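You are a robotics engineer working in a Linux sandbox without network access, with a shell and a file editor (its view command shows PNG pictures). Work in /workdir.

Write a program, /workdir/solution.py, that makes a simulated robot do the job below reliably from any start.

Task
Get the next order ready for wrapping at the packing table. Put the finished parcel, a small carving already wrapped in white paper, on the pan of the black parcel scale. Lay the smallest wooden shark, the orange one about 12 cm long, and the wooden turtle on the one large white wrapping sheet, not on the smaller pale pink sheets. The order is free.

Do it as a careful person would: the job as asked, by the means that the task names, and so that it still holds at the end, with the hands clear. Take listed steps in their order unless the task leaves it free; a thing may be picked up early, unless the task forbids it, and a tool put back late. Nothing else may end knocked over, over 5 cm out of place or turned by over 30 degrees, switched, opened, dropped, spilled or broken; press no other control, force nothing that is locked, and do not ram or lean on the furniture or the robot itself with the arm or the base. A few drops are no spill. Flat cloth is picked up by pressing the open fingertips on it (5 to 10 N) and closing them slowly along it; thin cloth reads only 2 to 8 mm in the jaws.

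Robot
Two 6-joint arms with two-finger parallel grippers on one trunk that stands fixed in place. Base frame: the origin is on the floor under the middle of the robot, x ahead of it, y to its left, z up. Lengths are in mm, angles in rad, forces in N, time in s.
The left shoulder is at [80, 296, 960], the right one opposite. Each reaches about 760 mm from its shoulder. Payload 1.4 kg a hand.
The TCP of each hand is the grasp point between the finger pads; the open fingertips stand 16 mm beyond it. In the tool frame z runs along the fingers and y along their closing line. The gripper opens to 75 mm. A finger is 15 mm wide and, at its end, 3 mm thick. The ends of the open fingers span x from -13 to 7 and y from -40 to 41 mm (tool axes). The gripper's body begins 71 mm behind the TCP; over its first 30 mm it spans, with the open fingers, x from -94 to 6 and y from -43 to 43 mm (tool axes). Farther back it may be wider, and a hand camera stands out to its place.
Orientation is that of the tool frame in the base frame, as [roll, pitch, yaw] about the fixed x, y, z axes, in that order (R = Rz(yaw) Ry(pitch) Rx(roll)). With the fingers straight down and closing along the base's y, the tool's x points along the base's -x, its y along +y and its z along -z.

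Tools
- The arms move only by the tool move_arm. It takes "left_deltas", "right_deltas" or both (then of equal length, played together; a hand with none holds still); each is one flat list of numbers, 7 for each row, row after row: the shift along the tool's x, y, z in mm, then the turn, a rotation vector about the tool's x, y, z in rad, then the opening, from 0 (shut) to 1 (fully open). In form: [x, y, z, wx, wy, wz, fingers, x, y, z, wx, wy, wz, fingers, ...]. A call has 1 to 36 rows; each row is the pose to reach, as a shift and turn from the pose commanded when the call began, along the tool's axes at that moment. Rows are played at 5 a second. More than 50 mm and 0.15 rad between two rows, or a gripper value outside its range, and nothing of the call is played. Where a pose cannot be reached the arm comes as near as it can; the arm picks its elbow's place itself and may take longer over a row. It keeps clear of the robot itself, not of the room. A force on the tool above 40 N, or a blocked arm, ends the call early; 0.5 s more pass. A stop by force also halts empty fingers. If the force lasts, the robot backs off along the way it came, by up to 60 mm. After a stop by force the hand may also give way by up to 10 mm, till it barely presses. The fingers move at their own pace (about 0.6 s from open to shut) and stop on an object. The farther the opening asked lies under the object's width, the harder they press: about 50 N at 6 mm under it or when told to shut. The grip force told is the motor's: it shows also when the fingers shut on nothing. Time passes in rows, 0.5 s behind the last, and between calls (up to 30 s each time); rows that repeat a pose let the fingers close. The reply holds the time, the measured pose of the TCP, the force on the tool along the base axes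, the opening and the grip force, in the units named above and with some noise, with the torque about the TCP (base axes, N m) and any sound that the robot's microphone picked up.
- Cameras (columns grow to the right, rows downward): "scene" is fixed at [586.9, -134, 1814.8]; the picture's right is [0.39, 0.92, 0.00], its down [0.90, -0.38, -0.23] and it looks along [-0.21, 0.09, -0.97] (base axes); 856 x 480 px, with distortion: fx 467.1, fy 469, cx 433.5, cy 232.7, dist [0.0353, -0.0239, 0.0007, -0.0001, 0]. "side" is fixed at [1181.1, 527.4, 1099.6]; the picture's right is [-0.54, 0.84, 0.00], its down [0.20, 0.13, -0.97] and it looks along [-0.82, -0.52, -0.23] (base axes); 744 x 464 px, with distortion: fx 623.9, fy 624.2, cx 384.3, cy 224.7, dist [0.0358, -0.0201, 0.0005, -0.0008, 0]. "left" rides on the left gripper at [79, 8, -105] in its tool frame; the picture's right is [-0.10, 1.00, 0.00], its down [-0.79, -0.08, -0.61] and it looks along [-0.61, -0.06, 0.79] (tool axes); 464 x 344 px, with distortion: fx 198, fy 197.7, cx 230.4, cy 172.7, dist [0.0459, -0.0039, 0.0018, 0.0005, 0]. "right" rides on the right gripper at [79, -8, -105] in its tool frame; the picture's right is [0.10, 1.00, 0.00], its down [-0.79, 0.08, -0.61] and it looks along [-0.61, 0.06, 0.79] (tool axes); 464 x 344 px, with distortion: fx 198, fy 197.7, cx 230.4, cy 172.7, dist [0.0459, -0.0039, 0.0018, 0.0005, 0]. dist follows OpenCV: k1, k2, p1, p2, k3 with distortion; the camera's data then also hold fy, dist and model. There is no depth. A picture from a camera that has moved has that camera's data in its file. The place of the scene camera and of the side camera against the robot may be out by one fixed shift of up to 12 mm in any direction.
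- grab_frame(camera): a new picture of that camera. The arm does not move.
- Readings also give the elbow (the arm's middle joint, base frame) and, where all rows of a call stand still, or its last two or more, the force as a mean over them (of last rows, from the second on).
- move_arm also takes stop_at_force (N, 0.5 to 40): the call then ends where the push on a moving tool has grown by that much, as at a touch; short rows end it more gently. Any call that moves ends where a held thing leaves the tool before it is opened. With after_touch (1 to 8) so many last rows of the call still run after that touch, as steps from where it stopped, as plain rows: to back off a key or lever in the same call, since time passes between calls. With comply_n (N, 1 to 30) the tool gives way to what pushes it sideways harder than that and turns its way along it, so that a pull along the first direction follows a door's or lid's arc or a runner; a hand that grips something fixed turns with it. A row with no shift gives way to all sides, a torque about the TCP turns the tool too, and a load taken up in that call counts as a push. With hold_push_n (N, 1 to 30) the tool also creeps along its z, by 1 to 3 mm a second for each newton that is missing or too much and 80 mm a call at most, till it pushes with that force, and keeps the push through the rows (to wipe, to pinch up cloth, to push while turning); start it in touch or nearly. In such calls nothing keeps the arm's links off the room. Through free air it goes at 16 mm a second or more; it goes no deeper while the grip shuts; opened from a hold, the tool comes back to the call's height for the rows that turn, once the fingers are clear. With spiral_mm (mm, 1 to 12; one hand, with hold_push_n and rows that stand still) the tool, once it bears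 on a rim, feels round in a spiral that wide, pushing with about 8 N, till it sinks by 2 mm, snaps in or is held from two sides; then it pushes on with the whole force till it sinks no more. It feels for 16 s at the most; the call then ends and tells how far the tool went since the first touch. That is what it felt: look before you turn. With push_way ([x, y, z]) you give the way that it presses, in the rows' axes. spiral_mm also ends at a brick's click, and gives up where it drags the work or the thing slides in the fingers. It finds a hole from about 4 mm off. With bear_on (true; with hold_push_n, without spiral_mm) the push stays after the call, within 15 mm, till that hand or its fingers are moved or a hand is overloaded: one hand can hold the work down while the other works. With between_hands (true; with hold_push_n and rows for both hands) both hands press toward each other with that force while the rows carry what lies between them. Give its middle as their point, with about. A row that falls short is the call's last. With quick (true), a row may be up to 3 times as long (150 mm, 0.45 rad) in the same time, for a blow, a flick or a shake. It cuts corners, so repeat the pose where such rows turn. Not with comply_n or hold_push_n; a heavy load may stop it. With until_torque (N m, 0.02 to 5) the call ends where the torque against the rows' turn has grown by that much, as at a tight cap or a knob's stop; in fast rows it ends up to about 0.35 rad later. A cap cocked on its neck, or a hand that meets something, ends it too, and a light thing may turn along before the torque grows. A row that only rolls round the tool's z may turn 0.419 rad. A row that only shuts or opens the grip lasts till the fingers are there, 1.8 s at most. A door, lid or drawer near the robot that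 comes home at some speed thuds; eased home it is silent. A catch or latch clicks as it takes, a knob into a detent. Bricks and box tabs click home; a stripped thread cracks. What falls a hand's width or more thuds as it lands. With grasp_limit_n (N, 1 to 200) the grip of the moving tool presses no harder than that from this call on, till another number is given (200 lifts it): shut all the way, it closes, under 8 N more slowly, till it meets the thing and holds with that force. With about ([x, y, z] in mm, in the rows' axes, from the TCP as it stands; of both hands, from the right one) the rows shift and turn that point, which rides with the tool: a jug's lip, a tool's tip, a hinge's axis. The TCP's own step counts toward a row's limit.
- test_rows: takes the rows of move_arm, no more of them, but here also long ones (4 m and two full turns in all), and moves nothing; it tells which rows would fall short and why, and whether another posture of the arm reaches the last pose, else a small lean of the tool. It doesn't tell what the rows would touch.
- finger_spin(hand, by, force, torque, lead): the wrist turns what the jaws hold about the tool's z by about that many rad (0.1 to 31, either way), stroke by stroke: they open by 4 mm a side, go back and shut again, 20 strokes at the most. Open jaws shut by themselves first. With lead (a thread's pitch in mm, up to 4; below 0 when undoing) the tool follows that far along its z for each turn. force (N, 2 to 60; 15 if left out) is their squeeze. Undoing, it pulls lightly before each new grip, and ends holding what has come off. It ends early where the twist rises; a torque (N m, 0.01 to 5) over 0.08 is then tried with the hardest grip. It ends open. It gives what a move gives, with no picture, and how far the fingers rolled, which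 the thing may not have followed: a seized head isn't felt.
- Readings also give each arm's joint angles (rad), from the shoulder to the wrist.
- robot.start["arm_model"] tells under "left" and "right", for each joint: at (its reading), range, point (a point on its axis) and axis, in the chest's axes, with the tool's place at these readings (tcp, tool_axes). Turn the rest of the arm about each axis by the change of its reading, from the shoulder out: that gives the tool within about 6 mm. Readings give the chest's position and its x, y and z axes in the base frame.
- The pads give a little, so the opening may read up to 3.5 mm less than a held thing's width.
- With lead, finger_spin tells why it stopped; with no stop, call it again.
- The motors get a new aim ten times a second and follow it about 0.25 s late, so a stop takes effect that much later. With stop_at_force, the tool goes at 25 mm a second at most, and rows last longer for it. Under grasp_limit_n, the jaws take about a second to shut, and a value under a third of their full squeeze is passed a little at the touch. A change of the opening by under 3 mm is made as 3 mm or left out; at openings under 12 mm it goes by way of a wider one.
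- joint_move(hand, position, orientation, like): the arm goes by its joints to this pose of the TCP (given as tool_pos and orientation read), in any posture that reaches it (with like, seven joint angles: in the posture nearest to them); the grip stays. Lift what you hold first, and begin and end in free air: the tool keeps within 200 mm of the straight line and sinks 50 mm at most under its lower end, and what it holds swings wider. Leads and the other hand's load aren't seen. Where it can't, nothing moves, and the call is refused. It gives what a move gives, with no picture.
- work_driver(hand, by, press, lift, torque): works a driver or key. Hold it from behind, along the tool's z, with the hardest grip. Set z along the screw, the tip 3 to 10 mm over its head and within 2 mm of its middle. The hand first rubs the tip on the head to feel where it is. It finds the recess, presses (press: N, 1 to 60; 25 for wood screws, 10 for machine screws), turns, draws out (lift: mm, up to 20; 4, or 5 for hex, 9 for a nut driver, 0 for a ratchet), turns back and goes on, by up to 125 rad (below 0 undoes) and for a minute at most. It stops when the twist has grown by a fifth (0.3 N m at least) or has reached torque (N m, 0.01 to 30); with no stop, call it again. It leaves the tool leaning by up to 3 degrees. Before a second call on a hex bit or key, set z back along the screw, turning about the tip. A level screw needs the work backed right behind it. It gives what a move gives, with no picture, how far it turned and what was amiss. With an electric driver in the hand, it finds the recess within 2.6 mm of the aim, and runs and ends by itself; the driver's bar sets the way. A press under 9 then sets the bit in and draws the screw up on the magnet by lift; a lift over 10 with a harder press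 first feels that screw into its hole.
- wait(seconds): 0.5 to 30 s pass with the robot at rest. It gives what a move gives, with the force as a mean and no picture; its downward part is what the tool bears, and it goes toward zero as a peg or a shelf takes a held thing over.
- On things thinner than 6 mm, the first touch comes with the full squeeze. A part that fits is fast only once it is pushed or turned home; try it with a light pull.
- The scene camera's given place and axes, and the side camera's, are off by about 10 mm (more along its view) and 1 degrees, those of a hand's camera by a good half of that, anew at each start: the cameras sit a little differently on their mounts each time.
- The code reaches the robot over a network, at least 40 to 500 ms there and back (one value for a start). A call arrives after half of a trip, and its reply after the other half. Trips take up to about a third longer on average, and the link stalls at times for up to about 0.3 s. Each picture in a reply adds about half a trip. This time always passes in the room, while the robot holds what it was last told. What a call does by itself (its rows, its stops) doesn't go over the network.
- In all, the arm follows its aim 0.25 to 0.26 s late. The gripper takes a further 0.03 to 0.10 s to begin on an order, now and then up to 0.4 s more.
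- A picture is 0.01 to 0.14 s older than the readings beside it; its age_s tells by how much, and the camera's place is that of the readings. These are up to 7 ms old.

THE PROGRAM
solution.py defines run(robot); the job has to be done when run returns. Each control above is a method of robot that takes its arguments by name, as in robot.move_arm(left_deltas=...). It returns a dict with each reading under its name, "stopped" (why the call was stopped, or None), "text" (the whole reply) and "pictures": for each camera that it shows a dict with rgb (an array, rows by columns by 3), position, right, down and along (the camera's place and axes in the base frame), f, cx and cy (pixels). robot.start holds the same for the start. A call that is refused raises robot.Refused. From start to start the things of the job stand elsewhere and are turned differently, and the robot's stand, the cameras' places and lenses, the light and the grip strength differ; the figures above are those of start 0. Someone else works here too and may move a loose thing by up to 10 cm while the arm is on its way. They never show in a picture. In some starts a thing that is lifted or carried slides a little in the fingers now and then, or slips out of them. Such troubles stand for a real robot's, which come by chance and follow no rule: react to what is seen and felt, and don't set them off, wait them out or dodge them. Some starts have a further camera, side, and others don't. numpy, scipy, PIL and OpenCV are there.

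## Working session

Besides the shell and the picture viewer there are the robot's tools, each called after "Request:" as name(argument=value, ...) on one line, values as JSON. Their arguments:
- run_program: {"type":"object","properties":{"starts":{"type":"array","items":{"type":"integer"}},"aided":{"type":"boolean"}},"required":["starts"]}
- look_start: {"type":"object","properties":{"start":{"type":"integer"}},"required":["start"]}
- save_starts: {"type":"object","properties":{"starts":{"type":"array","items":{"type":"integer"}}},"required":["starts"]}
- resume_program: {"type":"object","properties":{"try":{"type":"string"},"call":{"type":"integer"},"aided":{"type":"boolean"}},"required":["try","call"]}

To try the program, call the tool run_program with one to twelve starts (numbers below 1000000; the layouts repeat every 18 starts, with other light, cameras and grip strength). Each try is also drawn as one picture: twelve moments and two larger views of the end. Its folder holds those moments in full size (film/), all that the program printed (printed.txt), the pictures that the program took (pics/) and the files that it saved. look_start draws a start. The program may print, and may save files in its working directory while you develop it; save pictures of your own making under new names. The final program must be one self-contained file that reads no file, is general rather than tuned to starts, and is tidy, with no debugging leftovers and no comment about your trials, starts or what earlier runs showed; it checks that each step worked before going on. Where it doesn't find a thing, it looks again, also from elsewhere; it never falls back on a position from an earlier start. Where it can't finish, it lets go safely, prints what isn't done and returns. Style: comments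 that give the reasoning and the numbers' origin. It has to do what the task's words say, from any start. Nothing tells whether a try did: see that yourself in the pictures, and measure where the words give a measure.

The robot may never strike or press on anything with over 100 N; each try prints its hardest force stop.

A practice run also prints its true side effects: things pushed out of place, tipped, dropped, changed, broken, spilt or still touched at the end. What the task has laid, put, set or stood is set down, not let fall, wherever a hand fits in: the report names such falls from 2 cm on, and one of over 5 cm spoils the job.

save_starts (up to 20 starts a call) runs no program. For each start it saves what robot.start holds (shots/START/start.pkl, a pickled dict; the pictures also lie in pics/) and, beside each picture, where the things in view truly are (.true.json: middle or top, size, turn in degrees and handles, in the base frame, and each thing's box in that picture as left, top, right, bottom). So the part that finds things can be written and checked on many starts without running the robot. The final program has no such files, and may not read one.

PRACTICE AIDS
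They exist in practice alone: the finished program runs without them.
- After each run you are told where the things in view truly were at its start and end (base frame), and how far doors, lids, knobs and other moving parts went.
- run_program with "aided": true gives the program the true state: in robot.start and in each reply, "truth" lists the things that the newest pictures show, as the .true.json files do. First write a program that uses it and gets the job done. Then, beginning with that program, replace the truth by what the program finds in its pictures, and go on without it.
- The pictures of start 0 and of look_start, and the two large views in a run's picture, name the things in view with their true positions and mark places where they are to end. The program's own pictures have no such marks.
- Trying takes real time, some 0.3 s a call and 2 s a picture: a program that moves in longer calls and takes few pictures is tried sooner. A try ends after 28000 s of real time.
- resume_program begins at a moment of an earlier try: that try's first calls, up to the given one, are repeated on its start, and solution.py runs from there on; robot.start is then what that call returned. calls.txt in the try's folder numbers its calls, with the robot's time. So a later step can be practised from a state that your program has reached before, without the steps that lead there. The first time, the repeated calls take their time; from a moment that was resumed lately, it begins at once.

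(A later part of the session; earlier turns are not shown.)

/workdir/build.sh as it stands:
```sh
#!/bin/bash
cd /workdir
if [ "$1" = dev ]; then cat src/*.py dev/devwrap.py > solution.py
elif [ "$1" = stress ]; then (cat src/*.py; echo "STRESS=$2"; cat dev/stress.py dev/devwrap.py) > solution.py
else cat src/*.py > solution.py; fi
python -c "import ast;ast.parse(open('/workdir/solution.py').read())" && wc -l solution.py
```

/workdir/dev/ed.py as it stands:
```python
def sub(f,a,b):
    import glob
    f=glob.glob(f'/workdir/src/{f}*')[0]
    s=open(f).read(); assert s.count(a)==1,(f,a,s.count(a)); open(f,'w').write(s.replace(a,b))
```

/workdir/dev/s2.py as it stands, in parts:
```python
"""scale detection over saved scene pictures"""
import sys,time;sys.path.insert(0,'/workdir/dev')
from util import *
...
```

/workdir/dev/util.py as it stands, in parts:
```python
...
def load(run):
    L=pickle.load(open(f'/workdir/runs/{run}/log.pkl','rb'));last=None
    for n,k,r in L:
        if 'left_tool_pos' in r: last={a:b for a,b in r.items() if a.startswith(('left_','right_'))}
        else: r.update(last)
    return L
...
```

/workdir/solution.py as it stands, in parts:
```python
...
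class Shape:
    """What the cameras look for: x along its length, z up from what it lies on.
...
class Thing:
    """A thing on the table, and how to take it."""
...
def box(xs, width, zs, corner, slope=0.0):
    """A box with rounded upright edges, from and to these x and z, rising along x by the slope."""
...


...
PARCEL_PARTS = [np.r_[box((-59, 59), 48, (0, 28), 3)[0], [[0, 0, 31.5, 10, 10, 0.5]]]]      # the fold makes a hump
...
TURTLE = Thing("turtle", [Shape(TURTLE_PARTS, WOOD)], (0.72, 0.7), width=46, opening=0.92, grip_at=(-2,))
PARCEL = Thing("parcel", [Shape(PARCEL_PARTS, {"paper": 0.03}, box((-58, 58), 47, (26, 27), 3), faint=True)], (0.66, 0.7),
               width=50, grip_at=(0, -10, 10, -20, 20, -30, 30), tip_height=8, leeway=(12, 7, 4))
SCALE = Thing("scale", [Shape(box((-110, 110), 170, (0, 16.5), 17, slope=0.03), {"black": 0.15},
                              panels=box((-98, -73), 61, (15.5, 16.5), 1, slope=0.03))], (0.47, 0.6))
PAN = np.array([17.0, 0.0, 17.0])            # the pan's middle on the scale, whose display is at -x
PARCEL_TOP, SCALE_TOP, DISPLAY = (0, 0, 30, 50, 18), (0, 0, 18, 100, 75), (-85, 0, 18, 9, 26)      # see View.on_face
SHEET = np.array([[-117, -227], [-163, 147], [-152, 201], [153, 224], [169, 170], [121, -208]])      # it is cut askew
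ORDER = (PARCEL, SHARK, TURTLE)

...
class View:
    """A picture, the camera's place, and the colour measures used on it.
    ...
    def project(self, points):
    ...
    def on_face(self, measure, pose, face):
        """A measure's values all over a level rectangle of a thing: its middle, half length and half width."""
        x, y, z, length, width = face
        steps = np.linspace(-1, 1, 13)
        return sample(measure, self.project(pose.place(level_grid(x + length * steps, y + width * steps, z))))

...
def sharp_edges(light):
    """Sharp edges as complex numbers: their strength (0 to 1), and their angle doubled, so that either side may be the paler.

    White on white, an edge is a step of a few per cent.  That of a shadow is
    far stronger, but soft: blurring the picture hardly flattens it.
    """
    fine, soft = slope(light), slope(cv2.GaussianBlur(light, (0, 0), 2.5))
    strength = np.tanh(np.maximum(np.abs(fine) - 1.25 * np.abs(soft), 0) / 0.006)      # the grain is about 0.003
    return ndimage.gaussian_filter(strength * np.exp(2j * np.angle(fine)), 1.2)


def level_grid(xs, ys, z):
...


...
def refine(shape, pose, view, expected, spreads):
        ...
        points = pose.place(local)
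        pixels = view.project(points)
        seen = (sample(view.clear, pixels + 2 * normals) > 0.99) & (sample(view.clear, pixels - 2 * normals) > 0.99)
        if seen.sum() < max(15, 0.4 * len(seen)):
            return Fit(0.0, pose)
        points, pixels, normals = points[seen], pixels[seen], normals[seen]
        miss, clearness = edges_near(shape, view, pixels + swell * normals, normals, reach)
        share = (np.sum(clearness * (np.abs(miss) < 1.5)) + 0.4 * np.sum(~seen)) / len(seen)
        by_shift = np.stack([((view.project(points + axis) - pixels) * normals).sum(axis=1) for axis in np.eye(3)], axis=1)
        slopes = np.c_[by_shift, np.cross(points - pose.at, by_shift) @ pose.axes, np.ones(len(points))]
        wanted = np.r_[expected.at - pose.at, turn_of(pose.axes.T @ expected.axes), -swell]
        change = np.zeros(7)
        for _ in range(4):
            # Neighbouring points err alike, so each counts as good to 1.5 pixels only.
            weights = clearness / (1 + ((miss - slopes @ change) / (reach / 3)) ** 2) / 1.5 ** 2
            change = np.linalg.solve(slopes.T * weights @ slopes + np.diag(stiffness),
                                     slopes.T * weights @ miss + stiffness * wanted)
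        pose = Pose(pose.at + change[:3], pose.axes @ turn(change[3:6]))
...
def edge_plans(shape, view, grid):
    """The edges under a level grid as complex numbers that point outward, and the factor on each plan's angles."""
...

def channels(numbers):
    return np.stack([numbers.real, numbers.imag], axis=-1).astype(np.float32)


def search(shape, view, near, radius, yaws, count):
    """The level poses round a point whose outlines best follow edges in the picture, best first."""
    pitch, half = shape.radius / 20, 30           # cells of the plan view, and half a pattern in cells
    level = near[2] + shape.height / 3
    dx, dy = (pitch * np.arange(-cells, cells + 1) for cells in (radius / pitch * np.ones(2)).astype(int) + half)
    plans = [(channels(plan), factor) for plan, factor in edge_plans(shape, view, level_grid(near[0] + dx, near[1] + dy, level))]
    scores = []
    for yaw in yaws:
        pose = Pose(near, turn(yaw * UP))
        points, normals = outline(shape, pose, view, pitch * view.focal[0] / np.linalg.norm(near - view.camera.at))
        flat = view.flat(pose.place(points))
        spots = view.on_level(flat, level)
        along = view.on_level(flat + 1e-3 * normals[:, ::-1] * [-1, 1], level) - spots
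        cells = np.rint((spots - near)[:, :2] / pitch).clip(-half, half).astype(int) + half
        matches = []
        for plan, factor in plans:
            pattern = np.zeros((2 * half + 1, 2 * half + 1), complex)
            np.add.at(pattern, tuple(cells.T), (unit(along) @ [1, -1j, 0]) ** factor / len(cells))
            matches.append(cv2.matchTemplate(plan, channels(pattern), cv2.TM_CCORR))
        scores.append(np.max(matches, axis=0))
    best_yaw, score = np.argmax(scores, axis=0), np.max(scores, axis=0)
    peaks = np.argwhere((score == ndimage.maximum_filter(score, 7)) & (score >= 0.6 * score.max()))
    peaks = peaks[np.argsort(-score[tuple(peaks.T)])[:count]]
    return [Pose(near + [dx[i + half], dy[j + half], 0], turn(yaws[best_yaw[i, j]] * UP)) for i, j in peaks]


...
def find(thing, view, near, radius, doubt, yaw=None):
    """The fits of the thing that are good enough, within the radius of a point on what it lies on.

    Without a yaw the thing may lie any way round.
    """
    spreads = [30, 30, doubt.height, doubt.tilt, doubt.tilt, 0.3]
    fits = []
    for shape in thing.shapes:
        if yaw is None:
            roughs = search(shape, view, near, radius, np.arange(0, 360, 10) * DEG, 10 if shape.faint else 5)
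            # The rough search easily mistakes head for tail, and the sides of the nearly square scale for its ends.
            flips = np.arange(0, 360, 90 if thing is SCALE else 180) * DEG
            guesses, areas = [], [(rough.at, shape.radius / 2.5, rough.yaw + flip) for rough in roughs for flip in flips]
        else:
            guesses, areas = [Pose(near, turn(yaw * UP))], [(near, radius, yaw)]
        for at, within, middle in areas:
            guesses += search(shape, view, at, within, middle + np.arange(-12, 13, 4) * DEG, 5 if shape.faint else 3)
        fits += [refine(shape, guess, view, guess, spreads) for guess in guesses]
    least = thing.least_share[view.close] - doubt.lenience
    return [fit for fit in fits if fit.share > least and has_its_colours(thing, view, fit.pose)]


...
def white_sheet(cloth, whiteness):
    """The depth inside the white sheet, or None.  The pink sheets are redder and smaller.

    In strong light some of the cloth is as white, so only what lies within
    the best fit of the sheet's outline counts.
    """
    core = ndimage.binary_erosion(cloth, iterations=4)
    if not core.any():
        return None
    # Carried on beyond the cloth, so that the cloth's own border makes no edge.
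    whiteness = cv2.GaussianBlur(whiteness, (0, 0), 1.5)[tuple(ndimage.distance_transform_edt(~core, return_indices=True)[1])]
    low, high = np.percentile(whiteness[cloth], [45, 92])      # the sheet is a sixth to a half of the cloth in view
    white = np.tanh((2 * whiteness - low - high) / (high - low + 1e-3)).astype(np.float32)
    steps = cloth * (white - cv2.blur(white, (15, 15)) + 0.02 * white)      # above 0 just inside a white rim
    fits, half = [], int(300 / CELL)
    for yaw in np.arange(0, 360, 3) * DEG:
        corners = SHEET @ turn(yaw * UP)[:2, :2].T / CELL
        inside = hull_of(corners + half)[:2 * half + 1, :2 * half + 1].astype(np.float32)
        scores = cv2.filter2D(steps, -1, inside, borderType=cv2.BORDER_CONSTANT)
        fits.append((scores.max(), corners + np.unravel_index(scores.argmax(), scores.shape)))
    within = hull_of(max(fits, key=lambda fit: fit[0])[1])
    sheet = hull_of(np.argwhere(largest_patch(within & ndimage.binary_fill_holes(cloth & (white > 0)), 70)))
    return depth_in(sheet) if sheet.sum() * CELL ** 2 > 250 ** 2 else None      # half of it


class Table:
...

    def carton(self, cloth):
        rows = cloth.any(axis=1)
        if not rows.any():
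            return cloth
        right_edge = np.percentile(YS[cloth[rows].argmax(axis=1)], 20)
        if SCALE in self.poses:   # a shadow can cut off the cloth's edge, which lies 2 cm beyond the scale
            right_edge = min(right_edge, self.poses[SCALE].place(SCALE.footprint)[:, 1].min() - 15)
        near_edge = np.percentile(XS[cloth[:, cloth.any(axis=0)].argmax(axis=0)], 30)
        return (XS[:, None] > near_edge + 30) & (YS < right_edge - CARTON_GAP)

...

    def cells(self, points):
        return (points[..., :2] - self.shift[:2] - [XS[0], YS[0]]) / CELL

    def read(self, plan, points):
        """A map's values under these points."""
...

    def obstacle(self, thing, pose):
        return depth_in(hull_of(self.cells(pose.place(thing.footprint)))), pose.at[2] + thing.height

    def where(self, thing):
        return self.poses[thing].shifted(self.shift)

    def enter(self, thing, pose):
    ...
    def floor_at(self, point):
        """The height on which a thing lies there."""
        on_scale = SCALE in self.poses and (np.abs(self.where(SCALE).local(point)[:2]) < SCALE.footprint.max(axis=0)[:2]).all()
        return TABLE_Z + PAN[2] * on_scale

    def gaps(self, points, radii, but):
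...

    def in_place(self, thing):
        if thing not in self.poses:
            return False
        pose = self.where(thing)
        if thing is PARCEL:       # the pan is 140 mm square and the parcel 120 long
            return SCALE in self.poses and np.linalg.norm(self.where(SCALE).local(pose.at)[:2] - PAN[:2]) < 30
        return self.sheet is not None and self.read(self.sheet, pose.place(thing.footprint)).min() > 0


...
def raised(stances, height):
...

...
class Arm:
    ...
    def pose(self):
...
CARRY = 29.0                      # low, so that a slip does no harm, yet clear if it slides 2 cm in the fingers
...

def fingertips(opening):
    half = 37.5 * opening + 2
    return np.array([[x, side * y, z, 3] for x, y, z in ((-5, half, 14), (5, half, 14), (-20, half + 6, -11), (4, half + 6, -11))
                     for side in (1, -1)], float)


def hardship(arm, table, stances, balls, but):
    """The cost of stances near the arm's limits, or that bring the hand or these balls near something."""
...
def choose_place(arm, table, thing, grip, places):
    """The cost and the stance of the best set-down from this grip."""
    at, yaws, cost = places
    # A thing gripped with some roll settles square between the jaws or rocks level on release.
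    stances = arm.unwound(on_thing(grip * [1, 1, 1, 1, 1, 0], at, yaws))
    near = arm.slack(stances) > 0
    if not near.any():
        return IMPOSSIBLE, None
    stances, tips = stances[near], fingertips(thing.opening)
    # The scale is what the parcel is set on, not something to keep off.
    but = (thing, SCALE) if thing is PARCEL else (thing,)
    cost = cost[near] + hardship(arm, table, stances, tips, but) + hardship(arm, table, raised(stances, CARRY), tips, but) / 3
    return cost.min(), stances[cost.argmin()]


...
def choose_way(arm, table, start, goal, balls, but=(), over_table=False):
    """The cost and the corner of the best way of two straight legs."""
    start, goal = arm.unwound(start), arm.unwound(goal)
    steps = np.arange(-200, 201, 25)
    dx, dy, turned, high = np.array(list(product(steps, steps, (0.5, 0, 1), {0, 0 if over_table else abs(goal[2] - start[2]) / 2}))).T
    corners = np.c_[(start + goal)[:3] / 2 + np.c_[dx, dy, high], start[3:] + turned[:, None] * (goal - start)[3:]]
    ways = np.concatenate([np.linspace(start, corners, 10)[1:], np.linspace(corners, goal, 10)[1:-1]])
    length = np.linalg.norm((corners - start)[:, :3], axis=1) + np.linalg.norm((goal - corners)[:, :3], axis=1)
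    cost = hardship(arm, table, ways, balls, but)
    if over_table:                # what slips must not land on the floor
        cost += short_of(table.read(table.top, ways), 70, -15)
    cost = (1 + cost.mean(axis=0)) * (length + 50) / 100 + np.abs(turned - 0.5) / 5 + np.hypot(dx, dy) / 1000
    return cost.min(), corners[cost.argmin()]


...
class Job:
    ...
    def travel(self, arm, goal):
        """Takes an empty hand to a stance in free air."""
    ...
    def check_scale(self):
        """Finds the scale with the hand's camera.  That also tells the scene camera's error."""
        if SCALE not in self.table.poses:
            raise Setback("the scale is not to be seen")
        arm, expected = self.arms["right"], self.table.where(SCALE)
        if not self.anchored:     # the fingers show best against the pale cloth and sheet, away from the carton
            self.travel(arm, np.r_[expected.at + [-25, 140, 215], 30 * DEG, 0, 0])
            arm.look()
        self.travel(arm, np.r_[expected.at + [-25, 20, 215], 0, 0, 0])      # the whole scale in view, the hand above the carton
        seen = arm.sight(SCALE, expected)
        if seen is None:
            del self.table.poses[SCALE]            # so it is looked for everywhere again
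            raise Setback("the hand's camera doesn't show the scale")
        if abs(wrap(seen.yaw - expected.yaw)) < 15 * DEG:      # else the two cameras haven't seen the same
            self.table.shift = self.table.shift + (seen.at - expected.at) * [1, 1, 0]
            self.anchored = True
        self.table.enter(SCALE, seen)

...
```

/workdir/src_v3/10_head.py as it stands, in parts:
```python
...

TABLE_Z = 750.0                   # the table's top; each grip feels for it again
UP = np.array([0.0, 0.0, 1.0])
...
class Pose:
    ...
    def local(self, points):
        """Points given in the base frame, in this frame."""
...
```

```bash
cd /workdir; cp -r src src_v4; cat > /tmp/e8.py <<'EOF'
import sys;sys.path.insert(0,'/workdir/dev')
from ed import sub
s=open('/workdir/src/10_head.py').read().rstrip('\n')+'\n';open('/workdir/src/10_head.py','w').write(s)
sub('10',"# the table's top; each grip feels for it again","# the table's top; the hand's camera measures it again before each grip")
sub('15','''PARCEL = Thing("parcel", [Shape(PARCEL_PARTS, {"paper": 0.03}, box((-58, 58), 47, (26, 27), 3), faint=True)], (0.66, 0.7),
               width=50,''','''PARCEL = Thing("parcel", [Shape(PARCEL_PARTS, {"paper": 0.03}, panels=box((-58, 58), 47, (26, 27), 3), faint=True)],
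               (0.66, 0.7), width=50,''')
sub('15','''PARCEL_TOP, SCALE_TOP, DISPLAY = (0, 0, 30, 50, 18), (0, 0, 18, 100, 75), (-85, 0, 18, 9, 26)      # see View.on_face
SHEET = np.array([[-117, -227], [-163, 147], [-152, 201], [153, 224], [169, 170], [121, -208]])      # it is cut askew
''','''# Faces whose colour is checked: x, y, z of the middle, half the length and half the width.
PARCEL_TOP, SCALE_TOP, DISPLAY = (0, 0, 30, 50, 18), (0, 0, 18, 100, 75), (-85, 0, 18, 9, 26)
# The corners of the white sheet round its middle; it is cut askew.
SHEET = np.array([[-117, -227], [-163, 147], [-152, 201], [153, 224], [169, 170], [121, -208]])
''')
sub('20','''all over a level rectangle of a thing: its middle, half length and half width."""''','''all over a level face of a thing that lies in this pose."""''')
sub('20','''    """Sharp edges as complex numbers: their strength (0 to 1), and their angle doubled, so that either side may be the paler.

    White on white, an edge is a step of a few per cent.  That of a shadow is
    far stronger, but soft: blurring the picture hardly flattens it.
''','''    """Sharp edges as complex numbers: their strength (0 to 1), and their angle doubled.

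    Doubling lets either side be the paler.  White on white, an edge is a step
    of a few per cent.  That of a shadow is far stronger, but soft: blurring
    the picture hardly flattens it.
''')
sub('30','''        by_shift = np.stack([((view.project(points + axis) - pixels) * normals).sum(axis=1) for axis in np.eye(3)], axis=1)
''','''        by_shift = ((view.project(points + np.eye(3)[:, None]) - pixels) * normals).sum(axis=-1).T
''')
sub('30','''    plans = [(channels(plan), factor) for plan, factor in edge_plans(shape, view, level_grid(near[0] + dx, near[1] + dy, level))]
''','''    grid = level_grid(near[0] + dx, near[1] + dy, level)
    plans = [(channels(plan), factor) for plan, factor in edge_plans(shape, view, grid)]
''')
sub('30','''def channels(numbers):
''','''def channels(numbers):
    """Complex numbers as a picture of two channels, for OpenCV."""
''')
sub('30','''            guesses, areas = [], [(rough.at, shape.radius / 2.5, rough.yaw + flip) for rough in roughs for flip in flips]
''','''            guesses = []
            areas = [(rough.at, shape.radius / 2.5, rough.yaw + flip) for rough, flip in product(roughs, flips)]
''')
sub('40','''    whiteness = cv2.GaussianBlur(whiteness, (0, 0), 1.5)[tuple(ndimage.distance_transform_edt(~core, return_indices=True)[1])]
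''','''    _, nearest = ndimage.distance_transform_edt(~core, return_indices=True)
    whiteness = cv2.GaussianBlur(whiteness, (0, 0), 1.5)[tuple(nearest)]
''')
sub('40','''        on_scale = SCALE in self.poses and (np.abs(self.where(SCALE).local(point)[:2]) < SCALE.footprint.max(axis=0)[:2]).all()
        return TABLE_Z + PAN[2] * on_scale
''','''        if SCALE in self.poses and (np.abs(self.where(SCALE).local(point)) < SCALE.footprint.max(axis=0))[:2].all():
            return TABLE_Z + PAN[2]
        return TABLE_Z
''')
sub('40','''    def carton(self, cloth):
''','''    def carton(self, cloth):
        """The mask of where the big carton stands.  It is as brown as the floor, so the cloth's edge has to tell."""
''')
sub('40','''    def cells(self, points):
''','''    def cells(self, points):
        """The rows and columns of the plan under these points."""
''')
sub('40','''    def obstacle(self, thing, pose):
''','''    def obstacle(self, thing, pose):
        """The depth inside a thing's footprint, and the height of its top."""
''')
sub('40','''    def where(self, thing):
''','''    def where(self, thing):
        """Where the hands will find a thing."""
''')
sub('40','''    def in_place(self, thing):
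''','''    def in_place(self, thing):
        """Whether a thing is seen to lie where the task wants it."""
''')
sub('40',"# the pan is 140 mm square and the parcel 120 long","# the pan is 140 mm square, so its middle is then well on it")
sub('60','''def fingertips(opening):
    half = 37.5 * opening + 2
    return np.array([[x, side * y, z, 3] for x, y, z in ((-5, half, 14), (5, half, 14), (-20, half + 6, -11), (4, half + 6, -11))
                     for side in (1, -1)], float)
''','''def fingertips(opening):
    """The ends of the fingers as balls in the tool's frame."""
    half = 37.5 * opening + 2
    corners = (-5, half, 14), (5, half, 14), (-20, half + 6, -11), (4, half + 6, -11)
    return np.array([[x, side * y, z, 3] for x, y, z in corners for side in (1, -1)], float)
''')
sub('60','''    cost = cost[near] + hardship(arm, table, stances, tips, but) + hardship(arm, table, raised(stances, CARRY), tips, but) / 3
''','''    cost = cost[near] + hardship(arm, table, stances, tips, but)
    cost += hardship(arm, table, raised(stances, CARRY), tips, but) / 3
''')
sub('60','''    dx, dy, turned, high = np.array(list(product(steps, steps, (0.5, 0, 1), {0, 0 if over_table else abs(goal[2] - start[2]) / 2}))).T
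''','''    rises = [0] if over_table else [0, abs(goal[2] - start[2]) / 2]      # an empty hand may keep to the higher level
    dx, dy, turned, high = np.array(list(product(steps, steps, (0.5, 0, 1), rises))).T
''')
sub('70','''        self.travel(arm, np.r_[expected.at + [-25, 20, 215], 0, 0, 0])      # the whole scale in view, the hand above the carton
''','''        # From here the whole scale is in view, and the gripper's body is above the carton.
        self.travel(arm, np.r_[expected.at + [-25, 20, 215], 0, 0, 0])
''')
EOF
python /tmp/e8.py; ./build.sh; awk 'length>120 {print FILENAME": "FNR": "length": "$0}' src/*.py; sed -n 60,80p solution.py; ./build.sh stress "{'parcel':.4,'shark':.2,'turtle':.2}"
```

```text
1232 solution.py
        """Points given in the base frame, in this frame."""
        return (np.asarray(points, float) - self.at) @ self.axes

    def __matmul__(self, other):
        """A pose given in this frame, in the base frame."""
        return Pose(self.place(other.at), self.axes @ other.axes)

    def inverse(self):
        return Pose(-self.at @ self.axes, self.axes.T)

    def shifted(self, by):
        return Pose(self.at + by, self.axes)


# ---------------------------------------------------------------- the things

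@dataclass(eq=False)
class Shape:
    """What the cameras look for: x along its length, z up from what it lies on.

    Each part is the hull of some ellipsoids, given as x, y, z and three radii.
1312 solution.py
```

Request:
run_program(starts=[110,111,112,113,114,115], aided=true)

```text
start 110: the program ran to its end; ended at 350 s after 215 calls; force stops 0; side effects: none; picture: runs/017_start110/film.png
truly, at the start (base frame, mm): carving wrapped in paper middle [610.0, -335.0, 766.0], turned 151.0 degrees; parcel scale pan top [397.0, -300.0, 767.0], turned -90.0 degrees; wooden orange shark carving middle [402.0, 343.0, 768.0], turned 119.0 degrees; white wrapping sheet middle [515.0, 49.0, 750.0], its own corners [[364.0, 248.0, 750.0], [398.0, -174.0, 750.0], [635.0, -157.0, 750.0], [667.0, 270.0, 751.0]], 100% lying open; wooden turtle carving middle [370.0, 485.0, 762.0], turned -169.0 degrees; parcel scale tare button middle [293.0, -355.0, 764.0], slid to -0.0 (shut 0.0, open 2.0); parcel scale middle [380.0, -300.0, 757.0], turned -90.0 degrees; wooden pale shark carving middle [602.0, 352.0, 781.0], turned 18.0 degrees; wooden humpback whale carving middle [616.0, 329.0, 769.0], turned 19.0 degrees; large sealed carton middle [606.0, -597.0, 885.0], turned -86.0 degrees; wooden dark shark carving middle [625.0, 387.0, 764.0], turned 7.0 degrees
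truly, at the end (base frame, mm): carving wrapped in paper middle [395.0, -301.0, 782.0], turned 90.0 degrees; parcel scale pan top [397.0, -300.0, 767.0], turned -90.0 degrees; wooden orange shark carving middle [487.0, -21.0, 768.0], turned -149.0 degrees; white wrapping sheet middle [515.0, 49.0, 750.0], its own corners [[364.0, 248.0, 750.0], [398.0, -174.0, 750.0], [635.0, -157.0, 750.0], [667.0, 270.0, 751.0]], 100% lying open; wooden turtle carving middle [460.0, 138.0, 762.0], turned 75.0 degrees; parcel scale tare button middle [293.0, -355.0, 764.0], slid to -0.0 (shut 0.0, open 2.0); parcel scale middle [380.0, -300.0, 757.0], turned -90.0 degrees; large sealed carton middle [606.0, -597.0, 885.0], turned -86.0 degrees
truly, parts that move: parcel scale tare button slides from 0 (shut) to 2 (open) mm: -0 at the start, -0 to -0 on the way, -0 at the end; tall table carton front long flap turns from 0 (shut) to 110 (open) degrees: -0 at the start, -0 to -0 on the way, -0 at the end; tall table carton second short flap turns from 0 (shut) to 110 (open) degrees: -0 at the start, -0 to -0 on the way, -0 at the end; tall table carton first short flap turns from 0 (shut) to 110 (open) degrees: -0 at the start, -0 to -0 on the way, -0 at the end; tall table carton back long flap turns from 0 (shut) to 110 (open) degrees: -0 at the start, -0 to -0 on the way, -0 at the end; flat table carton second short flap turns from 0 (shut) to 110 (open) degrees: -0 at the start, -0 to -0 on the way, -0 at the end; flat table carton front long flap turns from 0 (shut) to 110 (open) degrees: -0 at the start, -0 to -0 on the way, -0 at the end
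parcel: TEST let go
shark: TEST shifted by [59. 16.]
turtle: TEST let go
Done: the parcel is on the scale, the shark and the turtle are on the white sheet.

start 111: the program ran to its end; ended at 446 s after 250 calls; force stops 0; side effects: none; picture: runs/017_start111/film.png
truly, at the start (base frame, mm): carving wrapped in paper middle [635.0, -240.0, 766.0], turned 179.0 degrees; parcel scale pan top [447.0, -300.0, 767.0], turned -90.0 degrees; wooden orange shark carving middle [468.0, 316.0, 768.0], turned 167.0 degrees; white wrapping sheet middle [565.0, 49.0, 750.0], its own corners [[414.0, 248.0, 750.0], [448.0, -174.0, 750.0], [685.0, -157.0, 750.0], [717.0, 270.0, 751.0]], 100% lying open; wooden turtle carving middle [563.0, 519.0, 762.0], turned -128.0 degrees; parcel scale tare button middle [343.0, -355.0, 764.0], slid to -0.0 (shut 0.0, open 2.0); parcel scale middle [430.0, -300.0, 757.0], turned -90.0 degrees; large sealed carton middle [656.0, -597.0, 885.0], turned -86.0 degrees
truly, at the end (base frame, mm): carving wrapped in paper middle [451.0, -292.0, 783.0], turned 91.0 degrees; parcel scale pan top [447.0, -300.0, 767.0], turned -90.0 degrees; wooden orange shark carving middle [519.0, -23.0, 768.0], turned 130.0 degrees; white wrapping sheet middle [565.0, 49.0, 750.0], its own corners [[414.0, 248.0, 750.0], [448.0, -174.0, 750.0], [685.0, -157.0, 750.0], [717.0, 270.0, 751.0]], 100% lying open; wooden turtle carving middle [512.0, 109.0, 762.0], turned 72.0 degrees; parcel scale tare button middle [343.0, -355.0, 764.0], slid to -0.0 (shut 0.0, open 2.0); parcel scale middle [430.0, -300.0, 757.0], turned -90.0 degrees
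truly, parts that move: parcel scale tare button slides from 0 (shut) to 2 (open) mm: -0 at the start, -0 to -0 on the way, -0 at the end; tall table carton front long flap turns from 0 (shut) to 110 (open) degrees: -0 at the start, -0 to -0 on the way, -0 at the end; tall table carton first short flap turns from 0 (shut) to 110 (open) degrees: -0 at the start, -0 to -0 on the way, -0 at the end; tall table carton back long flap turns from 0 (shut) to 110 (open) degrees: -0 at the start, -0 to -0 on the way, -0 at the end; flat table carton front long flap turns from 0 (shut) to 110 (open) degrees: -0 at the start, -0 to -0 on the way, -0 at the end; flat table carton second short flap turns from 0 (shut) to 110 (open) degrees: -0 at the start, -0 to -0 on the way, -0 at the end; tall table carton second short flap turns from 0 (shut) to 110 (open) degrees: -0 at the start, -0 to -0 on the way, -0 at the end
parcel: it is no longer where it was
shark: TEST let go
turtle: TEST shifted by [-25. -74.]
parcel: TEST shifted by [-24.  78.]
Done: the parcel is on the scale, the shark and the turtle are on the white sheet.

start 112: the program ran to its end; ended at 384 s after 248 calls; force stops 0; side effects: wooden orange shark carving was let fall 2 cm into its place; picture: runs/017_start112/film.png
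truly, at the start (base frame, mm): carving wrapped in paper middle [572.0, -299.0, 766.0], turned 174.0 degrees; parcel scale pan top [397.0, -300.0, 767.0], turned -90.0 degrees; wooden orange shark carving middle [390.0, 354.0, 768.0], turned -102.0 degrees; white wrapping sheet middle [515.0, 49.0, 750.0], its own corners [[364.0, 248.0, 750.0], [398.0, -174.0, 750.0], [635.0, -157.0, 750.0], [667.0, 270.0, 751.0]], 100% lying open; wooden turtle carving middle [392.0, 530.0, 762.0], turned 41.0 degrees; parcel scale tare button middle [293.0, -355.0, 764.0], slid to -0.0 (shut 0.0, open 2.0); parcel scale middle [380.0, -300.0, 757.0], turned -90.0 degrees; wooden pale shark carving middle [602.0, 352.0, 781.0], turned 18.0 degrees; wooden humpback whale carving middle [616.0, 329.0, 769.0], turned 19.0 degrees; wooden dark shark carving middle [625.0, 387.0, 764.0], turned 7.0 degrees; large sealed carton middle [606.0, -597.0, 885.0], turned -86.0 degrees
truly, at the end (base frame, mm): carving wrapped in paper middle [393.0, -295.0, 782.0], turned 90.0 degrees; parcel scale pan top [397.0, -300.0, 767.0], turned -90.0 degrees; wooden orange shark carving middle [467.0, -12.0, 769.0], turned -101.0 degrees; white wrapping sheet middle [514.0, 49.0, 750.0], its own corners [[363.0, 248.0, 750.0], [397.0, -174.0, 750.0], [634.0, -157.0, 750.0], [666.0, 270.0, 751.0]], 100% lying open; wooden turtle carving middle [492.0, 134.0, 762.0], turned 59.0 degrees; parcel scale tare button middle [293.0, -355.0, 764.0], slid to -0.0 (shut 0.0, open 2.0); parcel scale middle [380.0, -300.0, 757.0], turned -90.0 degrees; large sealed carton middle [606.0, -597.0, 885.0], turned -86.0 degrees
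truly, parts that move: parcel scale tare button slides from 0 (shut) to 2 (open) mm: -0 at the start, -0 to -0 on the way, -0 at the end; tall table carton front long flap turns from 0 (shut) to 110 (open) degrees: -0 at the start, -0 to -0 on the way, -0 at the end; tall table carton second short flap turns from 0 (shut) to 110 (open) degrees: -0 at the start, -0 to -0 on the way, -0 at the end; tall table carton first short flap turns from 0 (shut) to 110 (open) degrees: -0 at the start, -0 to -0 on the way, -0 at the end; tall table carton back long flap turns from 0 (shut) to 110 (open) degrees: -0 at the start, -0 to -0 on the way, -0 at the end; flat table carton second short flap turns from 0 (shut) to 110 (open) degrees: -0 at the start, -0 to -0 on the way, -0 at the end; flat table carton front long flap turns from 0 (shut) to 110 (open) degrees: -0 at the start, -0 to -0 on the way, -0 at the end
parcel: TEST let go
shark: TEST shifted by [32. 66.]
turtle: TEST let go
shark: it slipped out of the fingers
Done: the parcel is on the scale, the shark and the turtle are on the white sheet.

start 113: the program ran to its end; ended at 380 s after 233 calls; force stops 0; side effects: none; picture: runs/017_start113/film.png
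truly, at the start (base frame, mm): carving wrapped in paper middle [662.0, -203.0, 766.0], turned -32.0 degrees; parcel scale pan top [447.0, -250.0, 767.0], turned -90.0 degrees; wooden orange shark carving middle [412.0, 379.0, 768.0], turned -110.0 degrees; white wrapping sheet middle [565.0, 99.0, 750.0], its own corners [[414.0, 298.0, 750.0], [448.0, -124.0, 750.0], [685.0, -107.0, 750.0], [717.0, 320.0, 751.0]], 100% lying open; wooden turtle carving middle [410.0, 525.0, 762.0], turned -90.0 degrees; parcel scale tare button middle [343.0, -305.0, 764.0], slid to -0.0 (shut 0.0, open 2.0); parcel scale middle [430.0, -250.0, 757.0], turned -90.0 degrees; large sealed carton middle [656.0, -547.0, 885.0], turned -86.0 degrees; wooden pale shark carving middle [652.0, 402.0, 781.0], turned 18.0 degrees; wooden humpback whale carving middle [666.0, 379.0, 769.0], turned 19.0 degrees
truly, at the end (base frame, mm): carving wrapped in paper middle [461.0, -248.0, 783.0], turned 1.0 degrees; parcel scale pan top [447.0, -250.0, 767.0], turned -90.0 degrees; wooden orange shark carving middle [519.0, -12.0, 768.0], turned 150.0 degrees; white wrapping sheet middle [563.0, 102.0, 750.0], its own corners [[410.0, 300.0, 750.0], [447.0, -122.0, 750.0], [684.0, -104.0, 750.0], [713.0, 324.0, 751.0]], 100% lying open; wooden turtle carving middle [512.0, 134.0, 762.0], turned 57.0 degrees; parcel scale tare button middle [343.0, -305.0, 764.0], slid to -0.0 (shut 0.0, open 2.0); parcel scale middle [430.0, -250.0, 757.0], turned -90.0 degrees; large sealed carton middle [656.0, -547.0, 885.0], turned -86.0 degrees
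truly, parts that move: parcel scale tare button slides from 0 (shut) to 2 (open) mm: -0 at the start, -0 to -0 on the way, -0 at the end; tall table carton front long flap turns from 0 (shut) to 110 (open) degrees: -0 at the start, -0 to -0 on the way, -0 at the end; tall table carton second short flap turns from 0 (shut) to 110 (open) degrees: -0 at the start, -0 to -0 on the way, -0 at the end; tall table carton first short flap turns from 0 (shut) to 110 (open) degrees: -0 at the start, -0 to -0 on the way, -0 at the end; flat table carton front long flap turns from 0 (shut) to 110 (open) degrees: -0 at the start, -0 to -0 on the way, -0 at the end; tall table carton back long flap turns from 0 (shut) to 110 (open) degrees: -0 at the start, -0 to -0 on the way, -0 at the end; flat table carton second short flap turns from 0 (shut) to 110 (open) degrees: -0 at the start, -0 to -0 on the way, -0 at the end
parcel: TEST let go
shark: TEST let go
turtle: TEST let go
turtle: it slipped out of the fingers
Done: the parcel is on the scale, the shark and the turtle are on the white sheet.

start 114: the program ran to its end; ended at 287 s after 196 calls; force stops 0; side effects: none; picture: runs/017_start114/film.png
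truly, at the start (base frame, mm): carving wrapped in paper middle [591.0, -298.0, 766.0], turned 176.0 degrees; parcel scale pan top [397.0, -300.0, 767.0], turned -90.0 degrees; wooden orange shark carving middle [416.0, 316.0, 768.0], turned -177.0 degrees; white wrapping sheet middle [515.0, 49.0, 750.0], its own corners [[364.0, 248.0, 750.0], [398.0, -174.0, 750.0], [635.0, -157.0, 750.0], [667.0, 270.0, 751.0]], 100% lying open; wooden turtle carving middle [380.0, 442.0, 762.0], turned -6.0 degrees; parcel scale tare button middle [293.0, -355.0, 764.0], slid to -0.0 (shut 0.0, open 2.0); parcel scale middle [380.0, -300.0, 757.0], turned -90.0 degrees; wooden pale shark carving middle [602.0, 352.0, 781.0], turned 18.0 degrees; wooden humpback whale carving middle [616.0, 329.0, 769.0], turned 19.0 degrees; large sealed carton middle [606.0, -597.0, 885.0], turned -86.0 degrees; wooden dark shark carving middle [625.0, 387.0, 764.0], turned 7.0 degrees
truly, at the end (base frame, mm): carving wrapped in paper middle [398.0, -298.0, 782.0], turned 90.0 degrees; parcel scale pan top [397.0, -300.0, 767.0], turned -90.0 degrees; wooden orange shark carving middle [463.0, -2.0, 768.0], turned -110.0 degrees; white wrapping sheet middle [507.0, 49.0, 750.0], its own corners [[363.0, 253.0, 750.0], [381.0, -170.0, 750.0], [619.0, -162.0, 750.0], [666.0, 264.0, 751.0]], 100% lying open; wooden turtle carving middle [449.0, 161.0, 762.0], turned 60.0 degrees; parcel scale tare button middle [293.0, -355.0, 764.0], slid to -0.0 (shut 0.0, open 2.0); parcel scale middle [380.0, -300.0, 757.0], turned -90.0 degrees; large sealed carton middle [606.0, -597.0, 885.0], turned -86.0 degrees
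truly, parts that move: parcel scale tare button slides from 0 (shut) to 2 (open) mm: -0 at the start, -0 to -0 on the way, -0 at the end; tall table carton front long flap turns from 0 (shut) to 110 (open) degrees: -0 at the start, -0 to -0 on the way, -0 at the end; tall table carton second short flap turns from 0 (shut) to 110 (open) degrees: -0 at the start, -0 to -0 on the way, -0 at the end; tall table carton first short flap turns from 0 (shut) to 110 (open) degrees: -0 at the start, -0 to -0 on the way, -0 at the end; tall table carton back long flap turns from 0 (shut) to 110 (open) degrees: -0 at the start, -0 to -0 on the way, -0 at the end; flat table carton second short flap turns from 0 (shut) to 110 (open) degrees: -0 at the start, -0 to -0 on the way, -0 at the end; flat table carton front long flap turns from 0 (shut) to 110 (open) degrees: -0 at the start, -0 to -0 on the way, -0 at the end
parcel: it slipped out of the fingers
shark: TEST let go
turtle: TEST let go
Done: the parcel is on the scale, the shark and the turtle are on the white sheet.

start 115: the program ran to its end; ended at 340 s after 213 calls; force stops 0; side effects: none; picture: runs/017_start115/film.png
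truly, at the start (base frame, mm): carving wrapped in paper middle [620.0, -237.0, 766.0], turned 130.0 degrees; parcel scale pan top [447.0, -300.0, 767.0], turned -90.0 degrees; wooden orange shark carving middle [434.0, 315.0, 768.0], turned -151.0 degrees; white wrapping sheet middle [565.0, 49.0, 750.0], its own corners [[414.0, 248.0, 750.0], [448.0, -174.0, 750.0], [685.0, -157.0, 750.0], [717.0, 270.0, 751.0]], 100% lying open; wooden turtle carving middle [557.0, 518.0, 762.0], turned 42.0 degrees; parcel scale tare button middle [343.0, -355.0, 764.0], slid to -0.0 (shut 0.0, open 2.0); parcel scale middle [430.0, -300.0, 757.0], turned -90.0 degrees; wooden pale shark carving middle [652.0, 352.0, 781.0], turned 18.0 degrees; wooden humpback whale carving middle [666.0, 329.0, 769.0], turned 19.0 degrees; large sealed carton middle [656.0, -597.0, 885.0], turned -86.0 degrees; wooden dark shark carving middle [675.0, 387.0, 764.0], turned 7.0 degrees
truly, at the end (base frame, mm): carving wrapped in paper middle [442.0, -298.0, 782.0], turned 179.0 degrees; parcel scale pan top [447.0, -300.0, 767.0], turned -90.0 degrees; wooden orange shark carving middle [522.0, -28.0, 768.0], turned 154.0 degrees; white wrapping sheet middle [562.0, 54.0, 750.0], its own corners [[408.0, 250.0, 750.0], [448.0, -171.0, 750.0], [685.0, -151.0, 750.0], [711.0, 277.0, 751.0]], 100% lying open; wooden turtle carving middle [496.0, 158.0, 762.0], turned 78.0 degrees; parcel scale tare button middle [343.0, -355.0, 764.0], slid to -0.0 (shut 0.0, open 2.0); parcel scale middle [430.0, -300.0, 757.0], turned -90.0 degrees
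truly, parts that move: parcel scale tare button slides from 0 (shut) to 2 (open) mm: -0 at the start, -0 to -0 on the way, -0 at the end; tall table carton front long flap turns from 0 (shut) to 110 (open) degrees: -0 at the start, -0 to -0 on the way, -0 at the end; tall table carton second short flap turns from 0 (shut) to 110 (open) degrees: -0 at the start, -0 to -0 on the way, -0 at the end; tall table carton first short flap turns from 0 (shut) to 110 (open) degrees: -0 at the start, -0 to -0 on the way, -0 at the end; flat table carton front long flap turns from 0 (shut) to 110 (open) degrees: -0 at the start, -0 to -0 on the way, -0 at the end; flat table carton second short flap turns from 0 (shut) to 110 (open) degrees: -0 at the start, -0 to -0 on the way, -0 at the end; tall table carton back long flap turns from 0 (shut) to 110 (open) degrees: -0 at the start, -0 to -0 on the way, -0 at the end; flat table carton first short flap turns from 0 (shut) to 110 (open) degrees: -0 at the start, -0 to -0 on the way, -0 at the end
parcel: TEST shifted by [ 3. 80.]
shark: TEST let go
turtle: TEST let go
Done: the parcel is on the scale, the shark and the turtle are on the white sheet.
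```

```bash
cd /workdir; python - <<'EOF'
import sys;sys.path.insert(0,'/workdir/dev')
from util import *
L=load('017_start112')
for i in range(115,len(L)):
    n,k,r=L[i]
    t=[t for t in r.get('truth',[]) if t['name']=='wooden orange shark carving']
    if n=='move_arm' and 'left_deltas' in k and any(s in r['stack'] for s in('carry','let_go','set_fing')) and abs(r['left_grip_width']-45)>2: print(i,r['stack'][5:30],r['left_tool_pos'],r['left_grip_width'],r['left_wrist_force'],[(x['centre'],x.get('yaw'),x.get('tilt')) for x in t], r['stopped'] or '')
EOF
```

```text
147 set_fingers<take<put_in_p [416.7, 415.3, 770.9] 22.1 [-0.5, -0.5, 1.1] [([424.0, 420.0, 768.0], -91.0, 13)] 
149 trim<settle<carry [413.7, 413.7, 798.9] 22.1 [0.7, 0.6, -2.3] [([421.0, 419.0, 795.0], -91.0, 12)] 
150 move<_move<carry [439.6, 347.6, 799.9] 22.1 [-0.5, -0.2, -1.8] [([447.0, 352.0, 797.0], -93.0, 12)] 
151 move<_move<carry [473.2, 283.3, 809.0] 22.1 [-6.9, -0.2, -0.3] [([480.0, 288.0, 808.0], -94.0, 14)] 
152 move<_move<carry [491.7, 231.2, 801.7] 22.1 [-4.6, 1.0, 0.0] [([499.0, 235.0, 800.0], -96.0, 13)] 
153 move<_move<carry [513.6, 182.4, 800.5] 22.1 [-6.2, 0.9, 0.8] [([521.0, 186.0, 799.0], -97.0, 13)] 
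154 move<_move<carry [491.0, 115.9, 792.8] 21.6 [4.8, -1.1, -0.8] [([497.0, 114.0, 788.0], -98.0, 10)] 
155 move<_move<carry [469.5, 49.8, 799.9] 20.5 [-6.1, 3.0, -0.8] [([474.0, 43.0, 792.0], -102.0, 14)] 
156 move<_move<carry [462.0, -3.0, 813.2] 20.2 [-4.5, 2.4, -0.1] [([465.0, -11.0, 805.0], -104.0, 17)] 
157 trim<carry<_carry [463.8, -4.0, 804.1] 20.2 [0.3, 0.0, 0.6] [([467.0, -12.0, 796.0], -104.0, 17)] 
158 trim<carry<_carry [452.8, 0.9, 790.8] 20.2 [1.3, -0.6, -1.0] [([456.0, -7.0, 782.0], -104.0, 16)] 
159 trim<carry<_carry [452.1, 1.3, 796.9] 20.2 [-0.3, 0.9, -2.3] [([455.0, -6.0, 788.0], -104.0, 16)] 
160 trim<carry<_carry [459.6, -2.6, 807.4] 20.2 [-5.2, 2.4, -0.1] [([463.0, -11.0, 799.0], -104.0, 17)] 
161 touch_down<let_go<put_in_ [459.7, -2.8, 807.3] 20.2 [-1.9, 1.8, -0.4] [([463.0, -11.0, 799.0], -104.0, 17)] 
162 touch_down<let_go<put_in_ [460.7, -3.7, 807.1] 20.2 [-1.4, 1.1, 0.6] [([464.0, -11.0, 799.0], -104.0, 17)] 
163 touch_down<let_go<put_in_ [461.5, -3.9, 804.9] 20.2 [-2.2, 0.7, 1.4] [([465.0, -12.0, 797.0], -104.0, 17)] 
164 touch_down<let_go<put_in_ [462.3, -4.4, 802.0] 20.2 [2.6, -2.2, 1.0] [([466.0, -12.0, 794.0], -104.0, 17)] 
165 touch_down<let_go<put_in_ [463.1, -4.9, 799.6] 20.2 [0.9, -0.8, 0.7] [([467.0, -13.0, 792.0], -104.0, 17)] 
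166 touch_down<let_go<put_in_ [462.8, -4.8, 797.3] 20.2 [-0.5, -0.1, 0.9] [([467.0, -13.0, 789.0], -104.0, 17)] 
167 touch_down<let_go<put_in_ [462.1, -4.1, 793.2] 20.2 [-2.8, 0.6, 0.8] [([466.0, -12.0, 785.0], -104.0, 17)] 
168 touch_down<let_go<put_in_ [462.3, -4.5, 790.6] 20.2 [-0.4, 0.5, 1.4] [([466.0, -12.0, 783.0], -104.0, 17)] 
169 touch_down<let_go<put_in_ [462.4, -4.9, 787.5] 20.2 [-4.0, 1.4, 1.8] [([466.0, -13.0, 780.0], -104.0, 17)] 
170 touch_down<let_go<put_in_ [463.1, -5.0, 785.7] 20.2 [0.4, 0.5, 1.4] [([467.0, -13.0, 778.0], -104.0, 17)] 
171 touch_down<let_go<put_in_ [462.3, -4.7, 782.3] 20.2 [0.3, 0.4, 0.2] [([466.0, -13.0, 775.0], -104.0, 17)] 
172 touch_down<let_go<put_in_ [462.0, -4.8, 779.3] 20.2 [-5.1, 3.4, 2.9] [([466.0, -12.0, 771.0], -104.0, 17)] 
173 touch_down<let_go<put_in_ [462.4, -5.2, 778.1] 20.2 [0.7, -0.3, 1.2] [([466.0, -13.0, 770.0], -104.0, 17)] 
174 touch_down<let_go<put_in_ [465.9, -8.1, 784.5] 0.0 [0.7, -0.4, 0.4] [([468.0, -14.0, 768.0], -109.0, 13)] stopped in row 2 (left hand): the held thing left the tool; the commanded pose is now the measured one
175 move<_move<let_go [463.7, -6.8, 815.1] 0.0 [0.1, 0.8, -2.3] [([468.0, -14.0, 769.0], -108.0, 14)] 
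176 move<_move<let_go [465.9, -8.1, 864.5] 0.0 [-2.0, 2.6, -2.4] [([468.0, -14.0, 769.0], -108.0, 14)] 
177 set_fingers<let_go<recove [466.7, -8.5, 867.4] 74.8 [6.4, -3.1, 0.3] [([468.0, -14.0, 769.0], -108.0, 14)] 
211 set_fingers<let_go<put_in [487.8, 125.8, 766.6] 65.6 [2.0, -0.4, 0.9] [([468.0, -14.0, 769.0], -108.0, 14)] 
212 move<_move<let_go [483.4, 127.8, 812.0] 65.6 [-2.6, 1.2, -2.3] [([468.0, -14.0, 768.0], -107.0, 14)] 
213 move<_move<let_go [487.7, 125.8, 865.8] 65.6 [-0.3, 0.6, -1.0] [([468.0, -14.0, 768.0], -107.0, 14)] 
214 set_fingers<let_go<put_in [487.9, 125.8, 865.9] 75.1 [2.6, -0.3, -1.1] [([468.0, -14.0, 768.0], -107.0, 14)] 
229 set_fingers<take<put_in_p [462.9, -15.9, 768.3] 22.1 [-2.9, 1.7, 0.0] [([469.0, -13.0, 769.0], -105.0, 18)] 
231 trim<settle<carry [458.3, -12.9, 796.6] 22.1 [1.5, -0.5, -2.4] [([464.0, -11.0, 796.0], -106.0, 17)] 
232 move<_move<carry [465.1, -17.5, 802.0] 22.1 [3.3, -0.4, -1.5] [([470.0, -15.0, 802.0], -104.0, 19)] 
233 move<_move<carry [462.3, -16.0, 798.0] 22.1 [6.4, -3.1, -1.2] [([468.0, -13.0, 798.0], -102.0, 19)] 
234 touch_down<let_go<put_in_ [462.7, -16.0, 797.0] 22.1 [1.7, 0.0, -1.1] [([468.0, -14.0, 798.0], -102.0, 19)] 
235 touch_down<let_go<put_in_ [463.0, -16.2, 797.0] 22.1 [3.0, -1.6, -0.3] [([468.0, -14.0, 798.0], -102.0, 19)] 
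236 touch_down<let_go<put_in_ [462.9, -16.4, 795.4] 22.1 [3.0, -0.9, -0.5] [([469.0, -14.0, 796.0], -102.0, 19)] 
237 touch_down<let_go<put_in_ [463.4, -16.8, 794.3] 22.1 [3.1, -1.8, 0.1] [([469.0, -14.0, 795.0], -102.0, 19)] 
238 touch_down<let_go<put_in_ [463.8, -17.1, 793.8] 22.1 [-0.4, 1.0, 1.3] [([469.0, -15.0, 794.0], -102.0, 19)] 
239 touch_down<let_go<put_in_ [465.0, -17.7, 793.4] 22.1 [-1.3, 0.2, 1.7] [([470.0, -15.0, 795.0], -102.0, 20)] 
240 touch_down<let_go<put_in_ [465.9, -18.2, 791.4] 22.1 [0.5, 0.7, 1.0] [([471.0, -16.0, 792.0], -102.0, 20)] 
241 touch_down<let_go<put_in_ [459.2, -14.3, 791.6] 22.1 [-0.1, 0.2, -2.2] [([464.0, -12.0, 792.0], -102.0, 18)] 
242 set_fingers<let_go<put_in [461.1, -15.2, 794.2] 42.1 [2.2, -0.3, -1.0] [([467.0, -12.0, 769.0], -101.0, 14)] 
243 move<_move<let_go [460.3, -14.9, 833.2] 42.1 [0.4, 0.8, -1.9] [([467.0, -12.0, 769.0], -101.0, 14)] 
244 move<_move<let_go [461.7, -15.5, 866.1] 42.1 [0.9, -0.2, -1.4] [([467.0, -12.0, 769.0], -101.0, 14)] 
245 set_fingers<let_go<put_in [461.8, -15.6, 866.3] 75.1 [1.5, -0.8, -2.0] [([467.0, -12.0, 769.0], -101.0, 14)] 
```

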